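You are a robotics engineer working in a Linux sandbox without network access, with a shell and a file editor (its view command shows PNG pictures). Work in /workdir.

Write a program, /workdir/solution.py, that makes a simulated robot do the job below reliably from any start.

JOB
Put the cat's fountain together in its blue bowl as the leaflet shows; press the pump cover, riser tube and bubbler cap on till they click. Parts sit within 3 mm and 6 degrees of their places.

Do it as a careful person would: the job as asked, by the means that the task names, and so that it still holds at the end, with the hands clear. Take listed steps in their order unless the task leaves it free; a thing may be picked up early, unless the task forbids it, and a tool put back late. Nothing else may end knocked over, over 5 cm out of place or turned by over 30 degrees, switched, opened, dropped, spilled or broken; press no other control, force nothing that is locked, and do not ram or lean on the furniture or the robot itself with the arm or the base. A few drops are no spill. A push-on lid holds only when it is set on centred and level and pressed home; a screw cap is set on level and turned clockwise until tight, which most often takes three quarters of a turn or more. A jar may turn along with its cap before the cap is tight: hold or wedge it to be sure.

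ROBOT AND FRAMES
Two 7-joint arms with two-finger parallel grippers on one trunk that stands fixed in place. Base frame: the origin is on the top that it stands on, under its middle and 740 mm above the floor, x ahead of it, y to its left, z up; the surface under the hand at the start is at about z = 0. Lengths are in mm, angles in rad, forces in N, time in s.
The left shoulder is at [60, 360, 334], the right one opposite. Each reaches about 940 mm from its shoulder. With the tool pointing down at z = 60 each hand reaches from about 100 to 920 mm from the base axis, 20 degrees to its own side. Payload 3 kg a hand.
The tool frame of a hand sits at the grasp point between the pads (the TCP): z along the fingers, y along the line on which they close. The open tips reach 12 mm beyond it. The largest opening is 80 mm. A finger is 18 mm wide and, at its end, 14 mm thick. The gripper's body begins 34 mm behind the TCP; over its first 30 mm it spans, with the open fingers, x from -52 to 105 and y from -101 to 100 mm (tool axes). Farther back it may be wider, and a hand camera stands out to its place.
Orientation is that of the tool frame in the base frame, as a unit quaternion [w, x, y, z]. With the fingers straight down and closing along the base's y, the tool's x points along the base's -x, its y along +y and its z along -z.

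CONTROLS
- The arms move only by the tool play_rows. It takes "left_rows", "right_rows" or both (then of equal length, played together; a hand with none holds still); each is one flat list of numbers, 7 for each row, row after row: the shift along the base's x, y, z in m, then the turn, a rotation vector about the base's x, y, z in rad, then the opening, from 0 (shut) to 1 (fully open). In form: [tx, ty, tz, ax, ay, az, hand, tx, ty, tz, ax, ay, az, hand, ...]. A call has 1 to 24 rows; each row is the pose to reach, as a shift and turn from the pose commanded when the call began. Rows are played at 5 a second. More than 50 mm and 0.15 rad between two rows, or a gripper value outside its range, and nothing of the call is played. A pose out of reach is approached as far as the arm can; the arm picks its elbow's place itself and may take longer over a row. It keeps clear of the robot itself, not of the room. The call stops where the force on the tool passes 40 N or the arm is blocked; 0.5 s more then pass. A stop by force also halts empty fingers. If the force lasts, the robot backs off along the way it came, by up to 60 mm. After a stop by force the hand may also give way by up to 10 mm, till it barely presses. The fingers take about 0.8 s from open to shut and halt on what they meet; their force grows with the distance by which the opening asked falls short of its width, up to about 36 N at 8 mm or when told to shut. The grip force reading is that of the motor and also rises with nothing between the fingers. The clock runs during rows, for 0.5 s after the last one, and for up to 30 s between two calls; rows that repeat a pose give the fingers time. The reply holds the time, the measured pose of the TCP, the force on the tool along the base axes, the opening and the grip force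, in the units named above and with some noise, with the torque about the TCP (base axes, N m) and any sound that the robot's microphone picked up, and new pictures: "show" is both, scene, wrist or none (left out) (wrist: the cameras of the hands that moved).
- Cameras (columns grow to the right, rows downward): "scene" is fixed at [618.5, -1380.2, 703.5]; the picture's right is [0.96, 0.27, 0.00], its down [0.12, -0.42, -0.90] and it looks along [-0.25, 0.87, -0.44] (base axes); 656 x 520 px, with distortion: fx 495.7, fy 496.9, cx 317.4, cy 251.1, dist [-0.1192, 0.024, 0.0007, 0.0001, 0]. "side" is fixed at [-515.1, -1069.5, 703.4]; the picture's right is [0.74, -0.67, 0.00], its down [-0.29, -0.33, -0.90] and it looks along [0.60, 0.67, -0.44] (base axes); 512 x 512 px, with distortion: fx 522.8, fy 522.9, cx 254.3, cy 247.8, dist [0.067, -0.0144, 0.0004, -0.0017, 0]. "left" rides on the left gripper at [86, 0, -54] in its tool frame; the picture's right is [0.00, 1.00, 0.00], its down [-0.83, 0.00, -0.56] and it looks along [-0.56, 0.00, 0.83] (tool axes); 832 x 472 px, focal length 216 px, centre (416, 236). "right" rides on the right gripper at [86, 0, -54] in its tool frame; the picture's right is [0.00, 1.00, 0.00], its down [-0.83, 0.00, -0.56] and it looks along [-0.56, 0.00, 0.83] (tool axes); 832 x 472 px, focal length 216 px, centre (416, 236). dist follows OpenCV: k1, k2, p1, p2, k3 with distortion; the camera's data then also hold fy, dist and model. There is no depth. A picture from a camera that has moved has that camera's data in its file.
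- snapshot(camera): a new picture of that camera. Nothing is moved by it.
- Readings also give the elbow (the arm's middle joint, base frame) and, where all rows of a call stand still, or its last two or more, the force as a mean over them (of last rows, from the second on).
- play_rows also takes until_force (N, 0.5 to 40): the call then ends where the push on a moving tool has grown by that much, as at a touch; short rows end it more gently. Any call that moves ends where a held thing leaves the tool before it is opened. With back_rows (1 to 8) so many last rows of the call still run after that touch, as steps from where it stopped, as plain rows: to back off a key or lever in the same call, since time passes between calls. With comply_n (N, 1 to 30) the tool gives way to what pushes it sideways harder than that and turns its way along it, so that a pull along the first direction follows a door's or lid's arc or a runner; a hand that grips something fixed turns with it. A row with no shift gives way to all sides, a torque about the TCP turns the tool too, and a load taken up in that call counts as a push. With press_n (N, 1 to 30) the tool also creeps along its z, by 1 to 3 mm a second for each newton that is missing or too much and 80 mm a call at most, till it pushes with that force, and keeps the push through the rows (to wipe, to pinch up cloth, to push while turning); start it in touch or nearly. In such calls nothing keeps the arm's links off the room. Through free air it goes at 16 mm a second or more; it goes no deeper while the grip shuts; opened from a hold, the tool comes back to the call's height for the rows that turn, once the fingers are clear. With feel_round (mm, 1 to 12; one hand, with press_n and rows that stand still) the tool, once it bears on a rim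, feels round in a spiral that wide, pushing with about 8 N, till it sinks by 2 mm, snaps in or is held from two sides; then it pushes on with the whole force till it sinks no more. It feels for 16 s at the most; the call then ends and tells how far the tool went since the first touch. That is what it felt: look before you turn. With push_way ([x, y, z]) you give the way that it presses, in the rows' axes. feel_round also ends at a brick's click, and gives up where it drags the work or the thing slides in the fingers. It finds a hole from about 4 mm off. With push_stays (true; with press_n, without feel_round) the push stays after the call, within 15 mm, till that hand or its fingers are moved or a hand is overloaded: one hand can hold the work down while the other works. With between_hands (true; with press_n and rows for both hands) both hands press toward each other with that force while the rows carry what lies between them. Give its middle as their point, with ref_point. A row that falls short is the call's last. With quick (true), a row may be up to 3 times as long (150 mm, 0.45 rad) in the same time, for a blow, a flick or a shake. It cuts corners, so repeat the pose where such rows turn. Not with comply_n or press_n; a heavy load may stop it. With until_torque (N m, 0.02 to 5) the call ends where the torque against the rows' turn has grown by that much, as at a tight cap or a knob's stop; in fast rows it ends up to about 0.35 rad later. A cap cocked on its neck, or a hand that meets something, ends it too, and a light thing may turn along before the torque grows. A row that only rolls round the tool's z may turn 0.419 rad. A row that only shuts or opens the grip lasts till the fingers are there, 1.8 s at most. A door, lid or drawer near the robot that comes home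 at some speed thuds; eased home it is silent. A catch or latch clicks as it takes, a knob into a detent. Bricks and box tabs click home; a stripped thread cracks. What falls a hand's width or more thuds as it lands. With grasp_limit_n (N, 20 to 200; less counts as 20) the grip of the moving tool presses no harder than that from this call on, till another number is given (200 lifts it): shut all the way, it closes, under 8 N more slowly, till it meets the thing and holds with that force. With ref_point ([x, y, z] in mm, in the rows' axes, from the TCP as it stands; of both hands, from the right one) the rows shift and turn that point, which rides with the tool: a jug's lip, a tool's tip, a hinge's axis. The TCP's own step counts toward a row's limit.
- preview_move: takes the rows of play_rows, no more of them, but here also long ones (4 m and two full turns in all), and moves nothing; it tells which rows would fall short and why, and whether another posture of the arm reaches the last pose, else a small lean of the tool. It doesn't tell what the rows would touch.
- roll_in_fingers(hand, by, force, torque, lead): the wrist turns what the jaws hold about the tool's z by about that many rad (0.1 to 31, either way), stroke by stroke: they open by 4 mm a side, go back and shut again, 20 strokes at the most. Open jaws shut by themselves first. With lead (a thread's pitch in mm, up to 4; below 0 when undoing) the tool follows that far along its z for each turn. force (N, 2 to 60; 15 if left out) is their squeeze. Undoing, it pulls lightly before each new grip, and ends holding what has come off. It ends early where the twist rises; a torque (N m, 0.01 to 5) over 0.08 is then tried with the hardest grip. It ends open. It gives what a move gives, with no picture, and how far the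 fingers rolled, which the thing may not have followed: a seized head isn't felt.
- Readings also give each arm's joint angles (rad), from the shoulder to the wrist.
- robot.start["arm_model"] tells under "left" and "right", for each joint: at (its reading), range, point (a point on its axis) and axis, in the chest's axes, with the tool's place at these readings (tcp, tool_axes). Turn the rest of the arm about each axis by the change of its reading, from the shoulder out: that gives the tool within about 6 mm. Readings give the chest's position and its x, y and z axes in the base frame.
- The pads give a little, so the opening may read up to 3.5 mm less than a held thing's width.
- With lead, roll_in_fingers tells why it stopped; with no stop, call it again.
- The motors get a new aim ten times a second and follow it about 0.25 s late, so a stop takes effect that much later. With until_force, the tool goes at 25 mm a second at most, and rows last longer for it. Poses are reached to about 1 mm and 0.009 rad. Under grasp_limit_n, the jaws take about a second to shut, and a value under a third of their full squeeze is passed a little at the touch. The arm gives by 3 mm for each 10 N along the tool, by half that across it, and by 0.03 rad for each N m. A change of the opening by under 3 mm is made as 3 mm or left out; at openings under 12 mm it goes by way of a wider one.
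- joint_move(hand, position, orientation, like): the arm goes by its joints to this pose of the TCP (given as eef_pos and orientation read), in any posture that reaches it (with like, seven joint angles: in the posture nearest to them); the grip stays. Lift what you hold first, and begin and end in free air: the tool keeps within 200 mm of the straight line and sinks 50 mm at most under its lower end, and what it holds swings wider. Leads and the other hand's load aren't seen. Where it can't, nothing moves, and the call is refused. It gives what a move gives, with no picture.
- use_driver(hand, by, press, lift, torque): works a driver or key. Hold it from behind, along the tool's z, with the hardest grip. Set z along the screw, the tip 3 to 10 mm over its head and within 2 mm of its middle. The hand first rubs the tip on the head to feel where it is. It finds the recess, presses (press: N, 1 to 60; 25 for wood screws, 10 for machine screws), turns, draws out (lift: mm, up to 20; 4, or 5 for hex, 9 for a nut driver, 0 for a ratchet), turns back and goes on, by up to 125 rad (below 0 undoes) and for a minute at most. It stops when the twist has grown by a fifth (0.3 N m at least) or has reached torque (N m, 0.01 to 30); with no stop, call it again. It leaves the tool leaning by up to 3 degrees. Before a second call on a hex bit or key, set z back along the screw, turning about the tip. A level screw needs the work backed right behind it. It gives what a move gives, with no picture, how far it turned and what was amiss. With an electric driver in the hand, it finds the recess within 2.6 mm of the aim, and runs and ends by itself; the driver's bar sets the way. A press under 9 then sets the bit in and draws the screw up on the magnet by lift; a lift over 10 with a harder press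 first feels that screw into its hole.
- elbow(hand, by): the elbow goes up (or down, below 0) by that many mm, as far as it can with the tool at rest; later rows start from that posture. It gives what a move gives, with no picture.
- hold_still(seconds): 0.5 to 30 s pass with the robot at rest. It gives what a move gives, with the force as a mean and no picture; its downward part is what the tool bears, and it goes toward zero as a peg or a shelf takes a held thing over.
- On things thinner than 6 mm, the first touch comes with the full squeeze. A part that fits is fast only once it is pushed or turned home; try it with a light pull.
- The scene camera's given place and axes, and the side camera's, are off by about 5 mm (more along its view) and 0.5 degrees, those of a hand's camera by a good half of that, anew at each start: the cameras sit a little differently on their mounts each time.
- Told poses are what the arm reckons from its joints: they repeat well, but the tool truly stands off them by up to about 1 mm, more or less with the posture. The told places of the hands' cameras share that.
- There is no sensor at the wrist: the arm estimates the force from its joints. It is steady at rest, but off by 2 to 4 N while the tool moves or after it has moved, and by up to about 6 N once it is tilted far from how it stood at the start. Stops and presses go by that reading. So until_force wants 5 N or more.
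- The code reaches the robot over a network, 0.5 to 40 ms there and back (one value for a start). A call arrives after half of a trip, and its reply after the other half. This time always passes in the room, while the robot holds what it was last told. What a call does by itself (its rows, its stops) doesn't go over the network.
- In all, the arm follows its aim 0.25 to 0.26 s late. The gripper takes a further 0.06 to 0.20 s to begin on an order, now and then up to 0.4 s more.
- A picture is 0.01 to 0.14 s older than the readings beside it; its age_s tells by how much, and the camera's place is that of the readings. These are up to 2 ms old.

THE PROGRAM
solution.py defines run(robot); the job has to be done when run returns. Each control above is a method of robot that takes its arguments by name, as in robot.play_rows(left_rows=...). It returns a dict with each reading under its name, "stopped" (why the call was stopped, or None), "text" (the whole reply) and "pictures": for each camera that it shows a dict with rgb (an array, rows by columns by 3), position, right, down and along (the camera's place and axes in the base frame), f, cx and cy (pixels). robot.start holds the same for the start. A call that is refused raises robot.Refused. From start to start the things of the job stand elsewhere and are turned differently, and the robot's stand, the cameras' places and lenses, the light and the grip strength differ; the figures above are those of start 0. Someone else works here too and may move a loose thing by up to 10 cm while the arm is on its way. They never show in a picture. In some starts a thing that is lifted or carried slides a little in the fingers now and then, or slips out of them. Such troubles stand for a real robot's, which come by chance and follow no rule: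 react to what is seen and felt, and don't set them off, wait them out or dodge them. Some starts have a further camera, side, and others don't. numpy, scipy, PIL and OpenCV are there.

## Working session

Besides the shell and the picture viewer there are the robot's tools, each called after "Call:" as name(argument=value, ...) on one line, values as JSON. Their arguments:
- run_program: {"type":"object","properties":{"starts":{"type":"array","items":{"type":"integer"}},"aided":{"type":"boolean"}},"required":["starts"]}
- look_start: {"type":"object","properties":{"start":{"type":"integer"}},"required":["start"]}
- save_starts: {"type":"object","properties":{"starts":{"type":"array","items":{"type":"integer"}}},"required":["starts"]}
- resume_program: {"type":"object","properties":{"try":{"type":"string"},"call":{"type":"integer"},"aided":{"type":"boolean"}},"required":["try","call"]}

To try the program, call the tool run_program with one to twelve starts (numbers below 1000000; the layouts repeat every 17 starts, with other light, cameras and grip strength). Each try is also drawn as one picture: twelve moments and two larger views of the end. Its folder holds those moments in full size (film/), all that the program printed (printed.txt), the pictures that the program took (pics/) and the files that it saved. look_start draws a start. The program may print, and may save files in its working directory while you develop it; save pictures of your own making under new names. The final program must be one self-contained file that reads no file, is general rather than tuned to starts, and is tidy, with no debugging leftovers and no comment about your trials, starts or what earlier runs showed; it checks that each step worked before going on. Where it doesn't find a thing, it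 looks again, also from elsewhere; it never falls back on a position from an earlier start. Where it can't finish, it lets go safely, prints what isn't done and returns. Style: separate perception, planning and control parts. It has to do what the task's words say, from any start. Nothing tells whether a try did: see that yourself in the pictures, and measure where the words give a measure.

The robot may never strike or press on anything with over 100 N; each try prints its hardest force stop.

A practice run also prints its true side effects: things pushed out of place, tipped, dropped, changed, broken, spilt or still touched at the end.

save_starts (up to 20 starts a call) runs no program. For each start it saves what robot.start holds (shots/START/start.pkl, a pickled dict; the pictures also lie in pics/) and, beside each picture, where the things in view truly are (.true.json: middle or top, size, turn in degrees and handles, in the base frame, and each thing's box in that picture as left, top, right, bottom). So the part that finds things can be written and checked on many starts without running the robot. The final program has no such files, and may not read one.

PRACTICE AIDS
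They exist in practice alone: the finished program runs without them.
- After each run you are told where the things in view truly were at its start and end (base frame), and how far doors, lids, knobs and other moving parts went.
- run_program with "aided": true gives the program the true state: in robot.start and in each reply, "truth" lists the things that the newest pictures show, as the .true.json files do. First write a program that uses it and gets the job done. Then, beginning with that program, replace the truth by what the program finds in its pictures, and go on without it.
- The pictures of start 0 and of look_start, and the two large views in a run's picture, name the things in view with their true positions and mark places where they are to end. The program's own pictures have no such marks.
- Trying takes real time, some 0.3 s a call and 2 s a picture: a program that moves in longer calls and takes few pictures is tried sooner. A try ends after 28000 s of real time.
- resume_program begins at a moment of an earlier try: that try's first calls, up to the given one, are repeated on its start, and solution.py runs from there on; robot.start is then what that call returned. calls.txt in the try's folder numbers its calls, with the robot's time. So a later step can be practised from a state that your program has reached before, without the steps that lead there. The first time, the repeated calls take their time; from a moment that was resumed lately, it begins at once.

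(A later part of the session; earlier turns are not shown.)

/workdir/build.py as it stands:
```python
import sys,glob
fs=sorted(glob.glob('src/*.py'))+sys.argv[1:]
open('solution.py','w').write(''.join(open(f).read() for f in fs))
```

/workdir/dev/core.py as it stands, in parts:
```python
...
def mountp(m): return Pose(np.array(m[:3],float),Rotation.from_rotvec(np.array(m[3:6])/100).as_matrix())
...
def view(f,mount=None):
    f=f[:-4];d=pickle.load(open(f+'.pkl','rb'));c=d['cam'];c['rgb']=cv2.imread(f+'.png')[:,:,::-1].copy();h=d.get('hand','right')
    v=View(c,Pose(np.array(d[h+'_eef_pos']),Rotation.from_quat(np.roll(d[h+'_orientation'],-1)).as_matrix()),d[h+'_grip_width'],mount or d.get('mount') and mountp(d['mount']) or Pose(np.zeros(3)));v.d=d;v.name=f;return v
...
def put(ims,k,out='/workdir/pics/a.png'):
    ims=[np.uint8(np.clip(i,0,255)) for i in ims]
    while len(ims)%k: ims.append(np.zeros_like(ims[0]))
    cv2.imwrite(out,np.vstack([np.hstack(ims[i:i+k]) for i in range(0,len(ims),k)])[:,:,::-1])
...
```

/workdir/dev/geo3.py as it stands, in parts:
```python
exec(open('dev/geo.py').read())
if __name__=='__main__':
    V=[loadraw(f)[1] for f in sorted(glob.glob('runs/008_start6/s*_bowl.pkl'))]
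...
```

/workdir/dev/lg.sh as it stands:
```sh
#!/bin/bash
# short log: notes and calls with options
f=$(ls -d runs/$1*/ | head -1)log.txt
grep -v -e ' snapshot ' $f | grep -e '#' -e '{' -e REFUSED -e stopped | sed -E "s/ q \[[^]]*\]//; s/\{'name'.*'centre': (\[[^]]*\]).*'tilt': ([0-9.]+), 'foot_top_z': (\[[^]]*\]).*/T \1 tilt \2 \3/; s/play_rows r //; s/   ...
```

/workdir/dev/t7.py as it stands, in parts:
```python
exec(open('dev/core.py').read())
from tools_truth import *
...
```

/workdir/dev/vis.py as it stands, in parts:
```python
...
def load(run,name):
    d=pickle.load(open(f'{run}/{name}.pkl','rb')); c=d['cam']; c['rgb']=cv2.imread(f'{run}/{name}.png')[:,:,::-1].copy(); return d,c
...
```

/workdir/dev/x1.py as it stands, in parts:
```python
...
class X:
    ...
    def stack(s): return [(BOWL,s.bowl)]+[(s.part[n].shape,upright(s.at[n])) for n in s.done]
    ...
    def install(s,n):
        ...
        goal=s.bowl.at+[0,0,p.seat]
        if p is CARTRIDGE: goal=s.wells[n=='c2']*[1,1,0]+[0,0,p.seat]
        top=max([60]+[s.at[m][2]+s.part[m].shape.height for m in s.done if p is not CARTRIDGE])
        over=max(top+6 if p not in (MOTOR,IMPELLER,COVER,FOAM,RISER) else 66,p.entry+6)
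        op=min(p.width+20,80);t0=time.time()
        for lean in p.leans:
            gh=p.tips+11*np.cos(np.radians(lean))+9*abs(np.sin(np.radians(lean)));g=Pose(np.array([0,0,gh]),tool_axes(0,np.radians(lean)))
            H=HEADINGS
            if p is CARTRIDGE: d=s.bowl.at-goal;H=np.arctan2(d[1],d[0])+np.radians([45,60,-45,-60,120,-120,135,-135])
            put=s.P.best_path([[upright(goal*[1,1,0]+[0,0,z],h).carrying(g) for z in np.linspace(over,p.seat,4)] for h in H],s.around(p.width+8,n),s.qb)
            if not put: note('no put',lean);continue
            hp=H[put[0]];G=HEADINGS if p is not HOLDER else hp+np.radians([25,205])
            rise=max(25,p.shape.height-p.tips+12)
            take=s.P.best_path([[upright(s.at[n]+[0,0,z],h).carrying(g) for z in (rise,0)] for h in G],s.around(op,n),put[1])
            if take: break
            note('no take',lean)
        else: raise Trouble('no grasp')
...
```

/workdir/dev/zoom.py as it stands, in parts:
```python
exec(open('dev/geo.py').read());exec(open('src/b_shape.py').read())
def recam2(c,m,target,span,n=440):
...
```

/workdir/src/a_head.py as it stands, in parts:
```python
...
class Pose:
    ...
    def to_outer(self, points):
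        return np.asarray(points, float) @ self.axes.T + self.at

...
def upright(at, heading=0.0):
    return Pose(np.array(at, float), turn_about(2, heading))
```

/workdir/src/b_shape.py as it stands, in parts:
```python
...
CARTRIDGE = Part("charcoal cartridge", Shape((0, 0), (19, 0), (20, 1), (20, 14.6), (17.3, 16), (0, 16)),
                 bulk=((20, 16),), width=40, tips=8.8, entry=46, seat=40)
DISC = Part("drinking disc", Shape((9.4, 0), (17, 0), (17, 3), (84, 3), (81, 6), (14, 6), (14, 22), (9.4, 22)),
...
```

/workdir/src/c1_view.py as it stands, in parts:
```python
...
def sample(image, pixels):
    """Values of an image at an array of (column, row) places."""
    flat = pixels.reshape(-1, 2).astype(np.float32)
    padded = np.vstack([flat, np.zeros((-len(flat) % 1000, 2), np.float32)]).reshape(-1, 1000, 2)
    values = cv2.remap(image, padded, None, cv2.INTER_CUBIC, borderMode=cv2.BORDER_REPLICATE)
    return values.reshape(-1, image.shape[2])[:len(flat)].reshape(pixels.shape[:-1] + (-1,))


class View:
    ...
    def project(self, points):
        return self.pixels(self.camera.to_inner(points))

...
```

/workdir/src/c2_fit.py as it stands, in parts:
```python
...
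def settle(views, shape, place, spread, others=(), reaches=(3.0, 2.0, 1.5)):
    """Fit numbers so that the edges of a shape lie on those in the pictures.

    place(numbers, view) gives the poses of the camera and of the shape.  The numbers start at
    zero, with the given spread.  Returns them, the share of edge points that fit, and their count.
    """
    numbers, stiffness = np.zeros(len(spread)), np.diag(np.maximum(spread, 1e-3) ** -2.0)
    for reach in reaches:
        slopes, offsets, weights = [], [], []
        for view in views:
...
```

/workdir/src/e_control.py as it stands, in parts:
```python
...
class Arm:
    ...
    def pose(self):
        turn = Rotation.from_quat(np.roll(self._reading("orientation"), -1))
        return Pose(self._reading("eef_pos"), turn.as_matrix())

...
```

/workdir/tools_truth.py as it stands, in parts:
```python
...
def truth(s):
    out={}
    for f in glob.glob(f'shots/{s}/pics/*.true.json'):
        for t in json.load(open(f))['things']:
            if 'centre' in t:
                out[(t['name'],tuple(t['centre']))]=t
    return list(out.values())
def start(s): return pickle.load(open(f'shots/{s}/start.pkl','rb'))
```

Call:
resume_program(try="012_start6", call=154, aided=true)

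```text
start 6: the program crashed; ended at 194 s after 0 calls; force stops 0; side effects: none; picture: runs/013_start6/film.png
truly, at the start (base frame, mm): fountain bowl middle [311.0, -349.0, 30.0], turned -90.0 degrees; pump motor middle [268.0, -153.0, 11.0], turned -87.0 degrees; impeller middle [167.0, -494.0, 18.0], turned -110.0 degrees; foam sleeve middle [213.0, -579.0, 13.0], turned -87.0 degrees; filter holder middle [375.0, -560.0, 11.0], turned -65.0 degrees; charcoal cartridge middle [129.0, -559.0, 8.0], turned -75.0 degrees; charcoal cartridge middle [177.0, -726.0, 8.0], turned -99.0 degrees; drinking disc middle [394.0, -135.0, 11.0], turned -94.0 degrees; spout cup middle [141.0, -66.0, 14.0], turned -77.0 degrees; pump cover middle [151.0, -191.0, 15.0], turned -125.0 degrees; riser tube middle [402.0, -712.0, 35.0], turned -120.0 degrees; bubbler cap middle [205.0, -779.0, 8.0], turned -102.0 degrees; fountain leaflet middle [607.0, -278.0, 133.0], turned -90.0 degrees; impeller stand middle [167.0, -494.0, 6.0], turned -110.0 degrees
truly, at the end (base frame, mm): fountain bowl middle [311.0, -349.0, 30.0], turned -90.0 degrees; pump motor middle [311.0, -349.0, 17.0], turned -107.0 degrees; impeller middle [311.0, -349.0, 25.0], turned -10.0 degrees; foam sleeve middle [311.0, -348.0, 19.0], turned -27.0 degrees; filter holder middle [312.0, -348.0, 47.0], turned -90.0 degrees; charcoal cartridge middle [129.0, -559.0, 8.0], turned -75.0 degrees; charcoal cartridge middle [177.0, -726.0, 8.0], turned -99.0 degrees; drinking disc middle [394.0, -135.0, 11.0], turned -94.0 degrees; spout cup middle [141.0, -66.0, 14.0], turned -77.0 degrees; pump cover middle [311.0, -349.0, 39.0], turned -164.0 degrees; riser tube middle [311.0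, -349.0, 78.0], turned 141.0 degrees; bubbler cap middle [205.0, -779.0, 8.0], turned -102.0 degrees; impeller stand middle [167.0, -494.0, 6.0], turned -110.0 degrees; yellow t-shirt middle [416.0, 261.0, 2.0], its own corners (two of the hem, then the upper outer ends) [[166.0, 398.0, 2.0], [207.0, 67.0, 2.0], [561.0, 24.0, 3.0], [499.0, 525.0, 3.0]], the middle of its top edge [617.0, 285.0, 2.0], 100% lying open; fountain leaflet middle [607.0, -278.0, 133.0], turned -90.0 degrees; white clothespin middle [235.0, 15.0, 8.0], turned 14.0 degrees
Traceback (most recent call last):
  File "solution.py", line 930, in run
    for n in ORDER[len(x.done):UPTO]: x.install(n)
                                      ~~~~~~~~~^^^
  File "solution.py", line 883, in install
    else: raise Trouble('no grasp')
          ^^^^^^^^^^^^^^^^^^^^^^^^^
<run_path>.Trouble: no grasp
```

```bash
cd /workdir && cat runs/013_start6/log.txt; python3 -c "
import pickle,numpy as np
np.set_printoptions(precision=1,suppress=True)
print(pickle.load(open('runs/012_start6/state_6.pkl','rb')))"; ls runs/013_start6 runs/012_start6 | head -80
```

```text
   # ===== c1
   # no put 0
   # no put -10
   # no put 10
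(array([-0.5,  0.4,  3.8,  0. , -0. , -0.1]), array([ 311.7, -348.8,    0. ]), {'fountain bowl': array([ 311., -349.,    0.]), 'pump motor': array([ 311.7, -349.1,    6. ]), 'impeller': array([ 312.8, -348.3,   11.5]), 'foam sleeve': array([ 311.9, -347.8,    6. ]), 'filter holder': array([ 311.5, -347.9,   36. ]), 'c1': array([ 129., -559.,    0.]), 'c2': array([ 177., -726.,    0.]), 'drinking disc': array([ 394., -135.,    0.]), 'spout cup': array([141., -66.,   0.]), 'pump cover': array([ 312.1, -349. ,   24. ]), 'riser tube': array([ 312.7, -348.9,   43. ]), 'bubbler cap': array([ 205., -779.,    0.]), 'fountain leaflet': array([ 607., -278.,    0.]), 'impeller stand': array([ 167., -494.,    0.])}, ['pump motor', 'impeller', 'pump cover', 'foam sleeve', 'riser tube', 'filter holder'], [array([ 315.6, -293. ,   35.6]), array([ 307.4, -402.7,   35.2])], array([-0.7, -0.1,  0.5,  2.7,  0.4,  1.3,  0.2]))
runs/012_start6:
calls.txt
film
film.png
log.txt
pics
printed.txt
s006_cal.pkl
s006_cal.png
s008_cal.pkl
s008_cal.png
s010_cal.pkl
s010_cal.png
s013_cal.pkl
s013_cal.png
s018_pre_motor.pkl
s018_pre_motor.png
s022_grip_motor.pkl
s022_grip_motor.png
s026_over_motor.pkl
s026_over_motor.png
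s028_over_motor.pkl
s028_over_motor.png
s031_home_motor.pkl
s031_home_motor.png
s034_after_motor.pkl
s034_after_motor.png
s039_pre_impeller.pkl
s039_pre_impeller.png
s043_grip_impeller.pkl
s043_grip_impeller.png
s047_over_impeller.pkl
s047_over_impeller.png
s049_over_impeller.pkl
s049_over_impeller.png
s052_home_impeller.pkl
s052_home_impeller.png
s055_after_impeller.pkl
s055_after_impeller.png
s060_pre_cover.pkl
s060_pre_cover.png
s064_grip_cover.pkl
s064_grip_cover.png
s069_over_cover.pkl
s069_over_cover.png
s071_over_cover.pkl
s071_over_cover.png
s076_home_cover.pkl
s076_home_cover.png
s079_after_cover.pkl
s079_after_cover.png
s084_pre_sleeve.pkl
s084_pre_sleeve.png
s088_grip_sleeve.pkl
s088_grip_sleeve.png
s093_over_sleeve.pkl
s093_over_sleeve.png
s095_over_sleeve.pkl
s095_over_sleeve.png
s098_home_sleeve.pkl
s098_home_sleeve.png
s101_after_sleeve.pkl
s101_after_sleeve.png
s109_pre_tube.pkl
s109_pre_tube.png
s113_grip_tube.pkl
s113_grip_tube.png
s121_over_tube.pkl
s121_over_tube.png
s123_over_tube.pkl
s123_over_tube.png
s128_home_tube.pkl
s128_home_tube.png
s131_after_tube.pkl
s131_after_tube.png
s139_pre_holder.pkl
s139_pre_holder.png
s143_grip_holder.pkl
s143_grip_holder.png
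s147_over_holder.pkl
```

```bash
cd /workdir && python3 - <<'E'
import re
s=open('dev/x1.py').read()
s=s.replace("np.radians([45,60,-45,-60,120,-120,135,-135])","np.radians([0,10,-10,160,200])")
open('dev/x1.py','w').write(s)
s=open('src/b_shape.py').read()
s=s.replace("tips=8.8, entry=46, seat=40)","tips=8.8, entry=46, seat=40, leans=(15, 20, 0))")
open('src/b_shape.py','w').write(s)
E
python3 build.py dev/rec.py dev/x1.py
```

```text
(no output)
```

Call:
resume_program(try="012_start6", call=154, aided=true)

```text
start 6: the program ran to its end; ended at 349 s after 121 calls; force stops 0; side effects: none; picture: runs/014_start6/film.png
truly, at the start (base frame, mm): fountain bowl middle [311.0, -349.0, 30.0], turned -90.0 degrees; pump motor middle [268.0, -153.0, 11.0], turned -87.0 degrees; impeller middle [167.0, -494.0, 18.0], turned -110.0 degrees; foam sleeve middle [213.0, -579.0, 13.0], turned -87.0 degrees; filter holder middle [375.0, -560.0, 11.0], turned -65.0 degrees; charcoal cartridge middle [129.0, -559.0, 8.0], turned -75.0 degrees; charcoal cartridge middle [177.0, -726.0, 8.0], turned -99.0 degrees; drinking disc middle [394.0, -135.0, 11.0], turned -94.0 degrees; spout cup middle [141.0, -66.0, 14.0], turned -77.0 degrees; pump cover middle [151.0, -191.0, 15.0], turned -125.0 degrees; riser tube middle [402.0, -712.0, 35.0], turned -120.0 degrees; bubbler cap middle [205.0, -779.0, 8.0], turned -102.0 degrees; fountain leaflet middle [607.0, -278.0, 133.0], turned -90.0 degrees; impeller stand middle [167.0, -494.0, 6.0], turned -110.0 degrees
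truly, at the end (base frame, mm): fountain bowl middle [311.0, -349.0, 30.0], turned -90.0 degrees; filter holder middle [312.0, -348.0, 47.0], turned -90.0 degrees; charcoal cartridge middle [312.0, -293.0, 47.0], turned 21.0 degrees; charcoal cartridge middle [312.0, -404.0, 47.0], turned -91.0 degrees; drinking disc middle [312.0, -349.0, 65.0], turned 126.0 degrees; spout cup middle [312.0, -348.0, 90.0], turned -157.0 degrees; bubbler cap middle [311.0, -349.0, 113.0], turned -142.0 degrees; yellow t-shirt middle [416.0, 261.0, 2.0], its own corners (two of the hem, then the upper outer ends) [[166.0, 398.0, 2.0], [207.0, 67.0, 2.0], [561.0, 24.0, 3.0], [499.0, 525.0, 3.0]], the middle of its top edge [617.0, 285.0, 2.0], 100% lying open; impeller stand middle [167.0, -494.0, 6.0], turned -110.0 degrees; fountain leaflet middle [607.0, -278.0, 133.0], turned -90.0 degrees; white clothespin middle [235.0, 15.0, 8.0], turned 14.0 degrees; folded blue t-shirt middle [448.0, 672.0, 31.0], turned -89.0 degrees; folded green t-shirt middle [446.0, 675.0, 10.0], turned -91.0 degrees; red tin middle [250.0, 650.0, 18.0], turned -90.0 degrees
```

```bash
cd /workdir && dev/lg.sh 014 190 | grep -v -e "until_force': 10" -e saved
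```

```text
 # ===== c1
 # lean 15 h [180. -83.98] [-0.72 0.36 -0.11 2.7 2.61 -0.3 -0.3 ] [ 0.76 0.29 -0.18 2.57 2.71 -0.44 -0.7 ] 0.11954402923583984
 # route 3 0.1
 # seen [ 128.93 -558.66 -0.17] 0.8823295831680298 truth [129.0, -559.0, 8.0]
9 t 205.7 [128.9, -558.3, 21.4] F [0.1, -1.1, 1.6] w 38.4 29.5 {'grasp_limit_n': 40.0} 
 # grip 38.4 [-0.03 0.36 -0.35]
 # held0 [ 0.23 -0.6 0.19] 0.84 270 free [ 0.12 -0.6 0.21] [0.06 0.06] 0.84
 # no level way
 # route 3 3.1
 # held [-1.17 -0.87 0.09] 0.77 272 free [-0.5 -0.83 -0.27] [-0.16 0.1 ] 0.78
 # bowl [ 310.01 -348.22 -0.34] 0.61 404
 # target [ 310.56 -291.63 35.56] 0.51 139
 # held [-1.55 -0.14 0.04] 0.67 282 free [-0.58 -0.22 -0.53] [0.15 0.02] 0.77
 # bowl [ 310.42 -348.08 -0.53] 0.64 410
 # target [ 313.98 -291.99 35.54] 0.38 67
 # entry [ 0.65 0.16 48.21]
20 t 222.2 [312.7, -293.4, 66.0] F [-0.7, 0.2, 0.7] w 38.4 29.7 {'until_force': 15} stopped in row 7 (right hand): the force on the tool changed by as much as was asked; the 
 # down [-1.63 0. 44.8 ] [-0.7 0.2 0.7]
 # held [-0.94 -0.48 -0.03] 0.81 181 free [ 0.17 -0.78 -0.31] [-0.3 0.51] 0.8
 # foot [-1.91 -0.64 44.74] T [313.0, -294.0, 52.0] tilt 0 [44.0, 61.0]
 # after [ 311.72 -293.45 39.01] [ 0.02 -0.14] 0.86 T [312.0, -293.0, 47.0] tilt 0 [39.0, 55.0]
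 # ===== c2
 # lean 15 h [280. 286.82] [-0.44 0.41 -0.53 2.58 1.95 0.08 -1.45] [ 0.73 0.18 -0.42 2.78 2.37 -0.27 -0.8 ] 0.1427907943725586
 # route 3 0.1
 # seen [ 176.7 -725.84 -0.11] 0.8764843344688416 truth [177.0, -726.0, 8.0]
33 t 237.6 [176.1, -725.4, 21.6] F [0.4, -0.9, 1.3] w 38.4 30.7 {'grasp_limit_n': 40.0} 
 # grip 38.4 [-0.6 0.44 -0.15]
 # held0 [ 0.24 -0.5 0. ] 0.83 271 free [ 0.45 -0.48 -0.1 ] [-0.11 -0.02] 0.83
 # route 2 0.1
 # held [ 0.23 -0.78 0.01] 0.81 270 free [ 0.36 -0.83 -0. ] [-0.14 0.06] 0.83
 # bowl [ 310.32 -348.6 -0.09] 0.6 146
 # target [ 308.1 -402.27 35.91] 0.33 255
 # held [-0.01 -0.44 -0.01] 0.76 272 free [ 0.12 -0.49 -0.07] [-0.14 0.11] 0.75
 # bowl [ 311.07 -347.87 0.08] 0.5 130
 # target [ 305.48 -401.21 36.11] 0.25 200
 # entry [-0.04 0.71 49.76]
42 t 247.1 [304.8, -401.5, 67.7] F [0.6, -0.9, 1.3] w 38.4 29.2 {'until_force': 15} stopped in row 6 (right hand): the force on the tool changed by as much as was asked; the 
 # down [-1.09 -0.34 45.86] [ 0.6 -0.9 1.3]
 # held [ 1.07 -0.3 -0.04] 0.81 275 free [ 1.19 -0.3 -0.1 ] [-0.12 0.04] 0.81
 # foot [-0.65 -1.34 45.83] T [176.0, -726.0, 33.0] tilt 0 [25.0, 41.0]
 # after [ 307.53 -400.97 41.39] [ 0.09 -0.38] 0.4 T [176.0, -726.0, 33.0] tilt 0 [25.0, 41.0]
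 # ===== drinking disc
 # lean 0 h [ 20. 240.] [ 1.54 0.4 -0.77 2.62 0.9 0.35 -0.41] [ 1.65 -0.17 -1.49 2.66 2.8 -0.52 -0.59] 0.22751116752624512
 # route 2 0.1
 # seen [ 393.75 -134.81 0.02] 0.7790499925613403 truth [394.0, -135.0, 11.0]
55 t 259.7 [394.0, -135.0, 26.4] F [0.9, -1.1, 0.5] w 27.4 29.9 {'grasp_limit_n': 40.0} 
 # grip 27.4 [ 0.25 -0.19 -0.6 ]
 # held0 [0.05 0.61 0.43] 0.8 328 free [0.09 0.63 0.36] [-0.37 -0.28] 0.79
 # no level way
 # route 3 2.9
58 joint_move REFUSED it found no way there; nothing moved [ 1.8 0.1 -1. 2.64 1.54 -0.08 -0.6 ]
 # no level way
 # route 3 1.9
 # held [ 0.62 -0.34 0.46] 0.71 326 free [ 0.63 -0.35 0.58] [-0.45 -0.2 ] 0.76
 # bowl [ 310.75 -349.13 0.27] 0.66 86
 # target [ 311.75 -349.3 43.27] 0.0 0
 # held [ 0.3 -0.5 0.27] 0.67 330 free [ 0.36 -0.52 0.22] [-0.45 -0.3 ] 0.76
 # bowl [ 310.93 -348.79 0.08] 0.68 107
 # target [ 311.93 -348.96 43.08] 0.0 0
 # entry [ 0.14 -0.38 107.99]
67 t 282.2 [312.7, -348.5, 81.0] F [-0.8, -2.6, 1.4] w 27.4 29.8 {'until_force': 15} 
 # down [ 0.22 0.6 54.19] [-0.8 -2.6 1.4]
 # held [ 0.33 -0.66 0.39] 0.7 277 free [ 0.31 -0.67 0.54] [-0.41 -0.3 ] 0.71
 # foot [ 0.07 0.65 54.31] T [312.0, -349.0, 65.0] tilt 0 [54.0, 76.0]
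 # after [ 312.21 -348.29 54.45] [-0.17 0.13] 0.73 T [312.0, -349.0, 65.0] tilt 0 [54.0, 76.0]
 # ===== spout cup
 # lean 0 h [300. 220.] [ 0.98 0.4 0.45 2.48 2.61 -0.34 -0.19] [ 1.71 -0.17 -1.55 2.66 2.79 -0.51 -0.23] 0.18935012817382812
 # route 2 0.1
 # seen [139.7 -65.07 0.03] 0.8795315623283386 truth [141.0, -66.0, 14.0]
79 t 295.7 [139.4, -65.1, 22.3] F [0.3, -1.0, 0.9] w 52.1 29.9 {'grasp_limit_n': 40.0} 
 # grip 52.1 [-0.3 -0.03 -0.7 ]
 # held0 [-0.38 -0.07 0.7 ] 0.6 367 free [-0. -0.04 0.52] [-0.02 -0.37] 0.6
 # route 1 0.0
83 joint_move REFUSED it found no way there; nothing moved [ 1.71 -0.17 -1.55 2.66 2.79 -0.51 -0.23]
 # route 1 0.0
 # held [-0.39 -0.92 0.61] 0.63 369 free [ 0.23 -0.78 0.29] [-0. -0.32] 0.66
 # bowl [ 311.01 -348.56 0.09] 0.73 376
 # target [ 310.34 -348.87 43.07] 0.72 81
 # held [ 0.54 -0.79 0.57] 0.64 369 free [ 0.47 -0.66 0.54] [-0.17 -0.49] 0.64
 # bowl [ 310.98 -348.7 0.24] 0.71 348
 # target [ 312.28 -347.84 43.24] 0.66 67
 # entry [ 0.16 0.13 108.32]
90 t 311.4 [312.9, -348.3, 98.9] F [-1.3, -0.3, 6.9] w 52.1 30.0 {'until_force': 15} 
 # down [-0.36 -0.18 76.23] [-1.3 -0.3 6.9]
 # held [ 0.43 -0.85 0.56] 0.54 332 free [ 0.4 -0.85 0.56] [ 0.11 -0.19] 0.55
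 # foot [-0.32 -0.06 76.22] T [312.0, -348.0, 90.0] tilt 0 [76.0, 104.0]
 # after [ 311.5 -348.2 76.14] [0.24 0.01] 0.76 T [312.0, -348.0, 90.0] tilt 0 [76.0, 104.0]
 # ===== bubbler cap
 # lean 0 h [280. 240.] [-0.3 0.55 -0.77 2.47 1. 0.45 -0.55] [ 1.87 -0.17 -1.71 2.66 2.77 -0.48 -0.55] 0.23485589027404785
 # route 3 0.2
 # seen [ 203.91 -779.36 0. ] 0.876389741897583 truth [205.0, -779.0, 8.0]
104 t 327.3 [203.3, -779.3, 13.2] F [-0.3, -1.3, 0.5] w 23.0 29.4 {'grasp_limit_n': 40.0} 
 # grip 23.0 [-0.61 0.06 -0.3 ]
 # held0 [-0.37 -0.24 0.29] 0.91 111 free [ 0.15 -0.23 0.03] [-0.68 -0.38] 0.9
 # route 4 1.0
109 joint_move REFUSED it found no way there; nothing moved [ 1.4 -0.22 -1.21 2.74 2.73 -0.52 -0.45]
 # route 2 0.2
 # held [ 0.09 -0.54 0.27] 0.83 111 free [ 0.32 -0.55 0.11] [-0.16 -0.07] 0.85
 # bowl [ 311.01 -348.8 0.36] 0.71 349
 # target [ 311.63 -347.7 43.35] 0.64 78
 # entry [ 0.39 0.41 116.32]
115 t 341.9 [312.6, -348.4, 119.4] F [0.4, -0.3, 13.6] w 23.0 30.1 {'until_force': 15} 
 # down [ 0.46 -0.5 105.82] [ 0.4 -0.3 13.6]
116 t 344.0 [313.0, -348.1, 118.6] F [-0.7, -0.7, 17.7] w 23.0 30.1 {'press_n': 15, 'push_way': [0, 0, -1]} ['heard: snap']
 # press 15 [ 0.82 -0.23 105.02] [-0.7 -0.7 17.7]
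 # held [ 0.14 -0.6 0.26] 0.72 109 free [ 0.64 -0.67 0.06] [-0.49 0.09] 0.74
 # foot [ 0.74 -0.25 105. ] T [312.0, -349.0, 113.0] tilt 1 [105.0, 121.0]
 # after [ 311.51 -348.17 105.4 ] [-0.02 0.23] 0.85 T [311.0, -349.0, 113.0] tilt 0 [105.0, 121.0]
```

View /workdir/runs/014_start6/film.png

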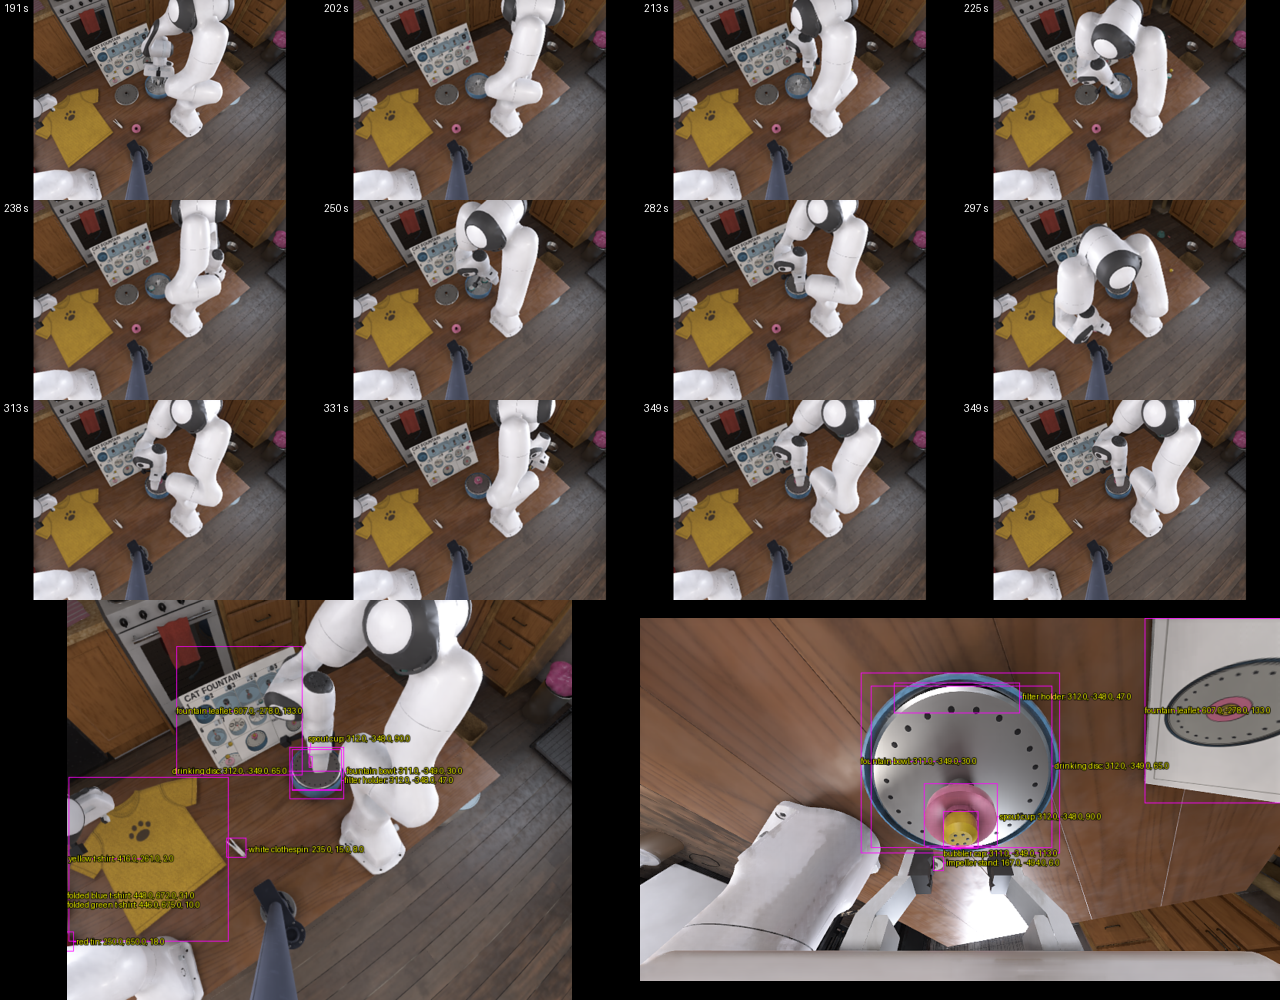

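```bash
cd /workdir
ls runs/014_start6/*.png; python3 - <<'E'
exec(open('dev/core.py').read())
import glob
fs=[f for f in sorted(glob.glob('runs/014_start6/s*.png')) if 'over_c' in f and ('c1' in f or 'c2' in f)]+sorted(glob.glob('runs/012_start6/s*after_holder.png'))+sorted(glob.glob('runs/012_start6/s*pre_holder.png'))
print(fs)
put([cv2.imread(f)[:,:,::-1] for f in fs],2)
E
```

```text
runs/014_start6/film.png
runs/014_start6/s006_pre_c1.png
runs/014_start6/s010_grip_c1.png
runs/014_start6/s016_over_c1.png
runs/014_start6/s018_over_c1.png
runs/014_start6/s021_home_c1.png
runs/014_start6/s024_after_c1.png
runs/014_start6/s030_pre_c2.png
runs/014_start6/s034_grip_c2.png
runs/014_start6/s038_over_c2.png
runs/014_start6/s040_over_c2.png
runs/014_start6/s043_home_c2.png
runs/014_start6/s046_after_c2.png
runs/014_start6/s052_pre_disc.png
runs/014_start6/s056_grip_disc.png
runs/014_start6/s063_over_disc.png
runs/014_start6/s065_over_disc.png
runs/014_start6/s068_home_disc.png
runs/014_start6/s071_after_disc.png
runs/014_start6/s076_pre_cup.png
runs/014_start6/s080_grip_cup.png
runs/014_start6/s086_over_cup.png
runs/014_start6/s088_over_cup.png
runs/014_start6/s091_home_cup.png
runs/014_start6/s094_after_cup.png
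runs/014_start6/s101_pre_cap.png
runs/014_start6/s105_grip_cap.png
runs/014_start6/s113_over_cap.png
runs/014_start6/s117_home_cap.png
runs/014_start6/s120_after_cap.png
['runs/014_start6/s016_over_c1.png', 'runs/014_start6/s018_over_c1.png', 'runs/014_start6/s038_over_c2.png', 'runs/014_start6/s040_over_c2.png', 'runs/012_start6/s155_after_holder.png', 'runs/012_start6/s139_pre_holder.png']
```

View /workdir/pics/a.png

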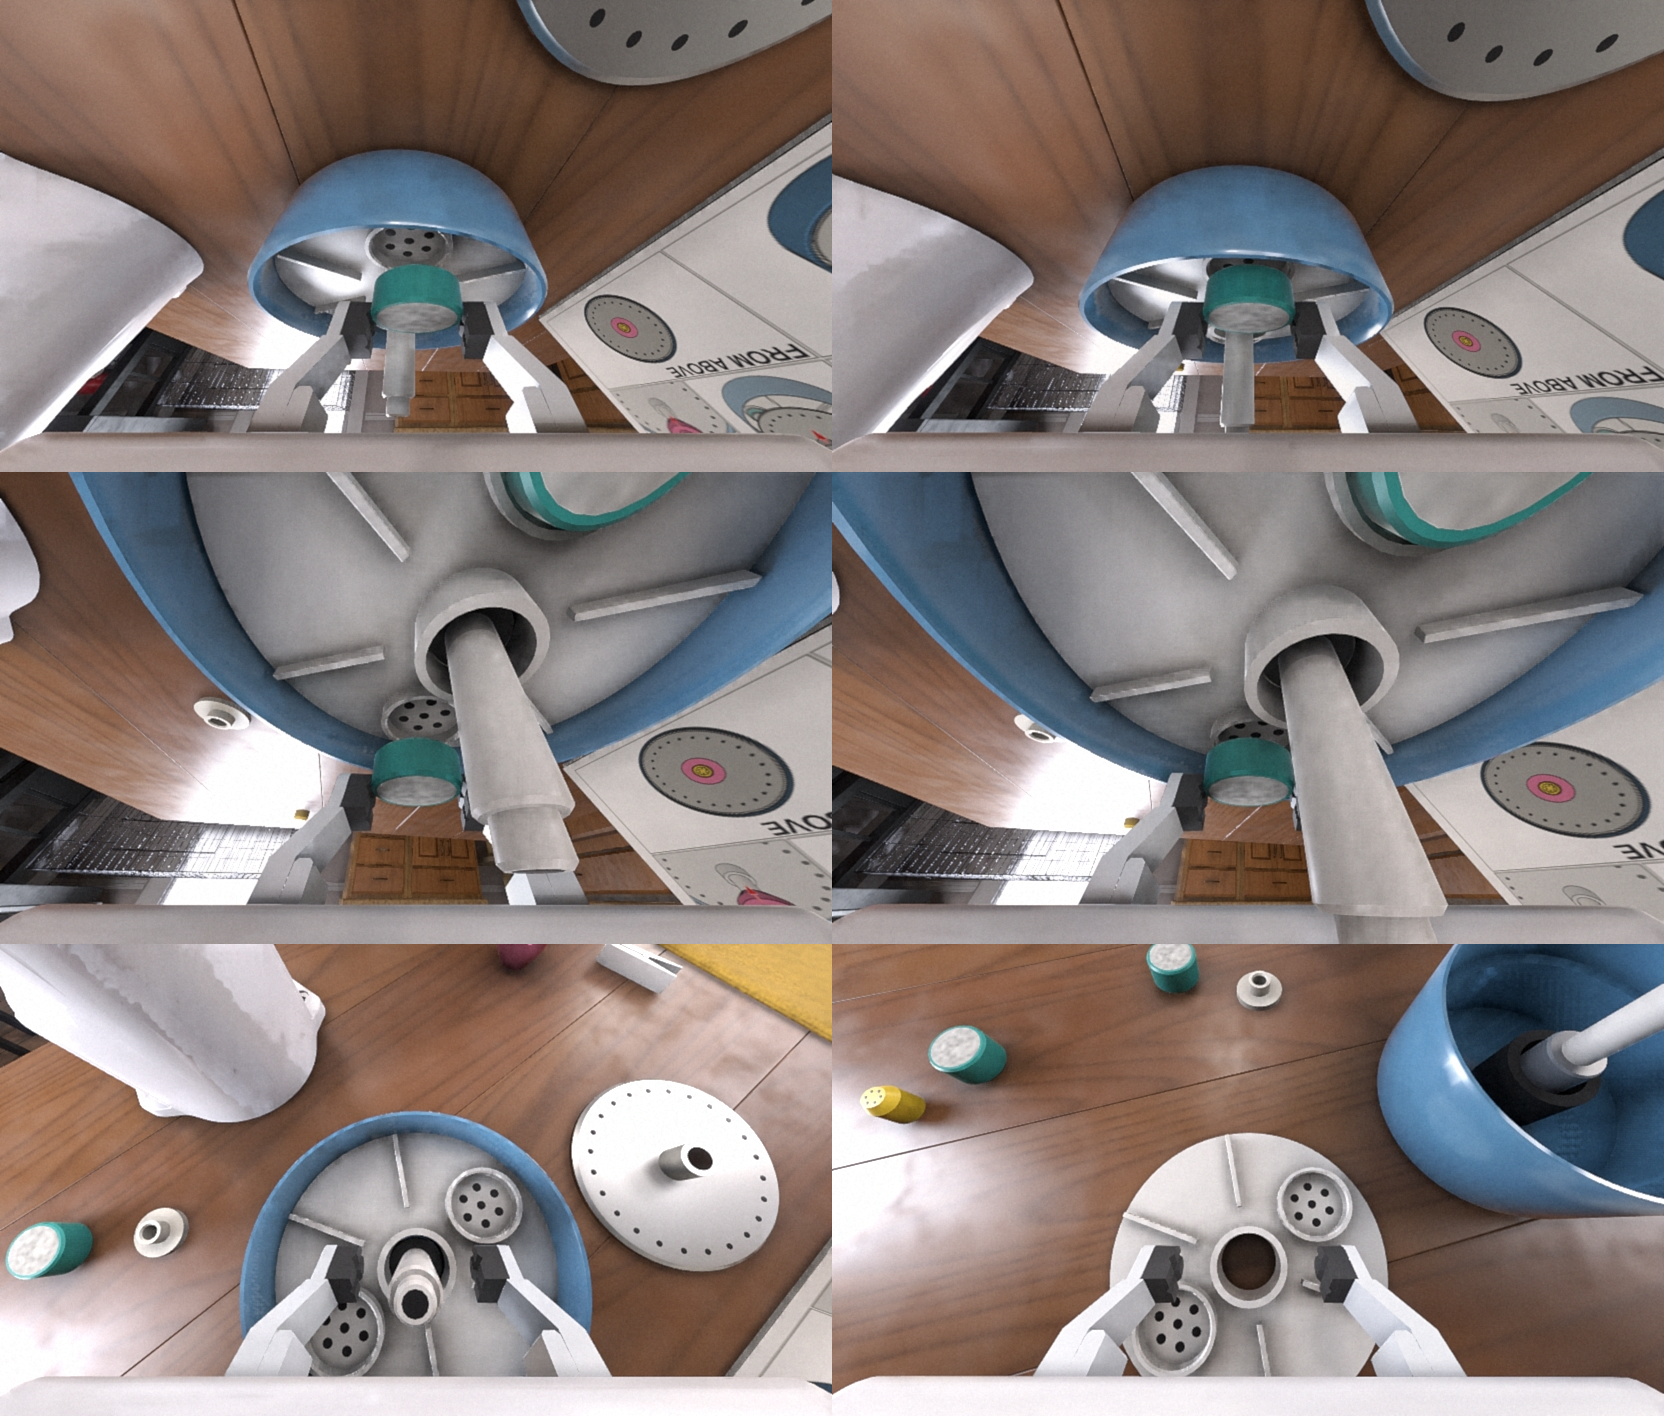

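```bash
cd /workdir && cat dev/fit2.py; cat > dev/h1.py <<'E'
exec(open('dev/core.py').read())
def rect(v,pose,z,span=95,n=640):
    x,y=np.meshgrid(np.linspace(-span,span,n),np.linspace(span,-span,n))
    return sample(v.rgb,v.project(pose.to_outer(np.stack([x,y,0*x+z],-1))))
m=mountp(pickle.load(open('runs/012_start6/state_6.pkl','rb'))[0])
if __name__=='__main__':
    ims=[]
    v=view('runs/012_start6/s139_pre_holder.png',m);p=upright((375,-560,0),np.radians(-65))
    ims+=[rect(v,p,3),rect(v,p,9)]
    for i in ims:
        for k in range(-90,91,10):
            u=int((k+95)/190*639);i[318:323,u]=(255,0,0);i[u,318:323]=(255,0,0)
    put(ims,2)
E
python3 dev/h1.py; ls runs/008_start6/*.png | grep -i -e hold -e impel -e cartr | tr '\n' ' '
```

```text
exec(open('dev/core.py').read())
def edges_param(fun,p,v,at,others=()):
    sh=Shape(*fun(p));P,T=v.edges_of(sh,Pose(at),others,2.)
    rz=np.c_[np.hypot(P[:,0],P[:,1]),P[:,2]];A=sh.corners;B=np.roll(A,-1,0)
    t=np.clip(((rz[:,None]-A)*(B-A)).sum(-1)/((B-A)**2).sum(-1),0,1);k=np.linalg.norm(A+t[...,None]*(B-A)-rz[:,None],axis=-1).argmin(1);t=t[np.arange(len(k)),k][:,None]
    u=unit(P[:,:2])
    def pts(p):
        A=np.array(fun(p),float);q=A[k]*(1-t)+np.roll(A,-1,0)[k]*t;return np.c_[u*q[:,:1],q[:,1]]
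    return pts,T
def fit_outline(fun,p0,data,psig=.7,zsig=.3,reaches=(2.5,2,1.5,1.5)):
    """data: (view, at, others)"""
    n=len(p0);ats=[sight(v,Shape(*fun(p0)),Pose(np.array(at,float)),(4,4,0),(2,2,0,0,0),o).pose.at for v,at,o in data]
    x=np.r_[p0,np.ravel(ats)];x0=x.copy();sig=np.r_[[psig]*n,[2,2,zsig]*len(data)]
    for reach in reaches:
        obs=[]
        for i,(v,_,o) in enumerate(data):
            cols=np.r_[np.arange(n),n+3*i+np.arange(3)];y=x[cols];pts,T=edges_param(fun,y[:n],v,y[n:],o)
            uv,nn=v.normals(pts(y[:n])+y[n:],T);off,w=v.nearest_edges(uv,nn,reach)
            f=lambda y:(v.project(pts(y[:n])+y[n:])*nn).sum(1);f0=f(y);obs.append((cols,np.stack([(f(y+1e-3*e)-f0)/1e-3 for e in np.eye(len(y))],1),off,w))
        dx=np.zeros(len(x))
        for it in range(6):
            H=np.diag(1/sig**2);g=(x+dx-x0)/sig**2
            for cols,J,off,w in obs:
                r=J@dx[cols]-off;ww=w/(1+(r/(reach/4))**2)*160/w.sum();H[np.ix_(cols,cols)]+=J.T@(J*ww[:,None]);g[cols]+=J.T@(ww*r)
            dx-=np.linalg.solve(H,g)
        x+=dx
    print('p',x[:n]);print('dz',(x-x0)[n+2::3]);print('fit',np.array([np.mean(w*(np.abs(J@dx[c]-off)<.7)) for c,J,off,w in obs]))
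    return Shape(*fun(x[:n])),x[n:].reshape(-1,3)
def show(sh,ats,data,span,gam=1,k=4):
    put([zoom(v,at+[0,0,sh.height/2],span,[(sh,Pose(at)),*o],gam=gam) for (v,_,o),at in zip(data,ats)],k)
def G(run,pat,mount=None): return [view(f,mount) for f in sorted(glob.glob(f'runs/{run}*/s*{pat}.pkl'))]
runs/008_start6/s029_impeller.png runs/008_start6/s033_impeller.png runs/008_start6/s037_impeller.png runs/008_start6/s074_holder.png runs/008_start6/s076_holder.png runs/008_start6/s079_holder.png 
```

View /workdir/pics/a.png

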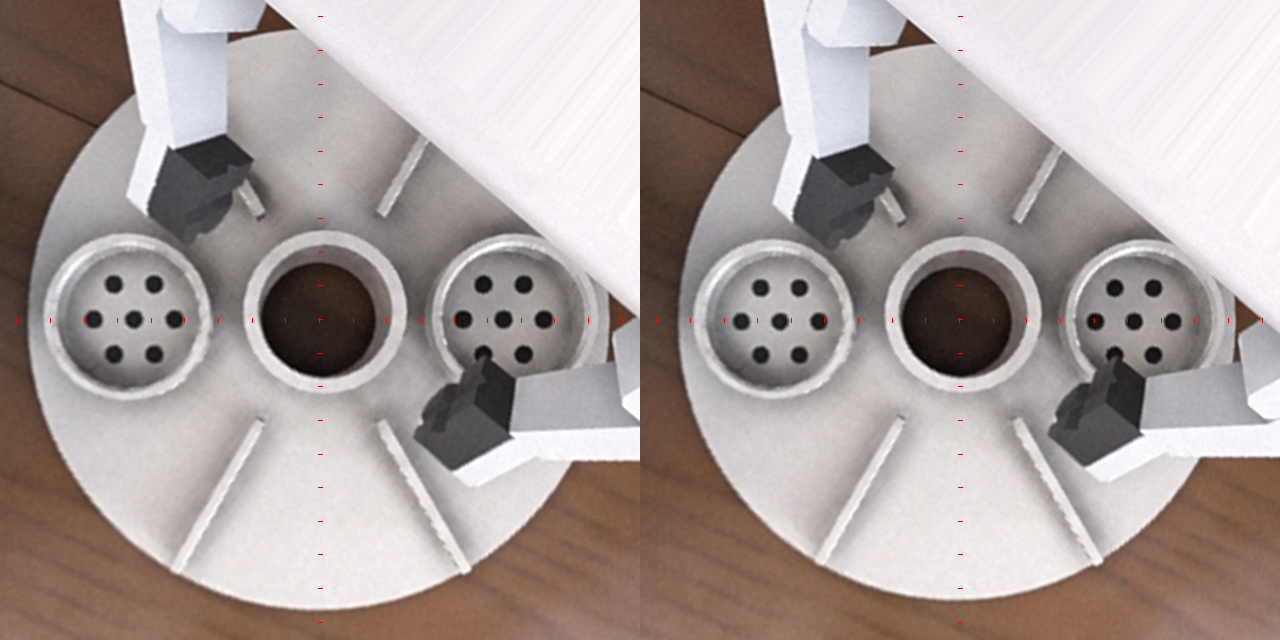

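```bash
cd /workdir && cat tools_truth.py | head -30; python3 - <<'E'
exec(open('dev/core.py').read())
from tools_truth import *
ims=[]
for s in range(17):
    T=truth(s);st=start(s)
    L=[t for t in (T.values() if isinstance(T,dict) else T) if 'leaflet' in t['name']]
    print(s,np.round(st['right_eef_pos']),np.round(st['left_eef_pos']),[(t['centre'],t.get('turn')) for t in L][:1],list(st['pictures']))
    ims.append(cv2.resize(st['pictures']['right']['rgb'],None,fx=.4,fy=.4,interpolation=cv2.INTER_AREA))
put(ims,4)
E
```

```text
import json,glob,pickle
def truth(s):
    out={}
    for f in glob.glob(f'shots/{s}/pics/*.true.json'):
        for t in json.load(open(f))['things']:
            if 'centre' in t:
                out[(t['name'],tuple(t['centre']))]=t
    return list(out.values())
def start(s): return pickle.load(open(f'shots/{s}/start.pkl','rb'))
0 [  69. -780.  357.] [558. -48. 278.] [([605.0, -379.0, 133.0], None)] ['scene', 'right', 'left', 'side']
1 [  69. -780.  330.] [558. -53. 354.] [([604.0, -400.0, 133.0], None)] ['scene', 'right', 'left', 'side']
2 [  69. -780.  279.] [557. -52. 312.] [] ['scene', 'right', 'left', 'side']
3 [  69. -780.  322.] [481. -70. 357.] [] ['scene', 'right', 'left', 'side']
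4 [  68. -780.  276.] [529. -88. 275.] [([604.0, -414.0, 133.0], None)] ['scene', 'right', 'left', 'side']
5 [  69. -779.  283.] [553. -86. 338.] [([603.0, -378.0, 133.0], None)] ['scene', 'right', 'left', 'side']
6 [  69. -780.  299.] [558. -44. 325.] [([607.0, -278.0, 133.0], None)] ['scene', 'right', 'left', 'side']
7 [  69. -780.  287.] [612. -40. 250.] [([604.0, -400.0, 133.0], None)] ['scene', 'right', 'left', 'side']
8 [  69. -780.  298.] [ 570. -109.  355.] [] ['scene', 'right', 'left', 'side']
9 [  68. -780.  300.] [609. -62. 278.] [([604.0, -400.0, 133.0], None)] ['scene', 'right', 'left', 'side']
10 [  69. -780.  318.] [485. -25. 333.] [] ['scene', 'right', 'left', 'side']
11 [  68. -780.  251.] [667. -20. 270.] [] ['scene', 'right', 'left', 'side']
12 [ 381. -400.  326.] [557. -57. 340.] [([604.0, -400.0, 133.0], None)] ['scene', 'right', 'left', 'side']
13 [  69. -780.  310.] [484. -32. 301.] [([604.0, -400.0, 133.0], None)] ['scene', 'right', 'left', 'side']
14 [  69. -780.  294.] [558. -49. 294.] [([604.0, -403.0, 133.0], None)] ['scene', 'right', 'left', 'side']
15 [ 354. -459.  309.] [541. -58. 301.] [([606.0, -379.0, 133.0], None)] ['scene', 'right', 'left', 'side']
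16 [  69. -780.  241.] [ 549. -111.  306.] [([604.0, -400.0, 133.0], None)] ['scene', 'right', 'left', 'side']
```

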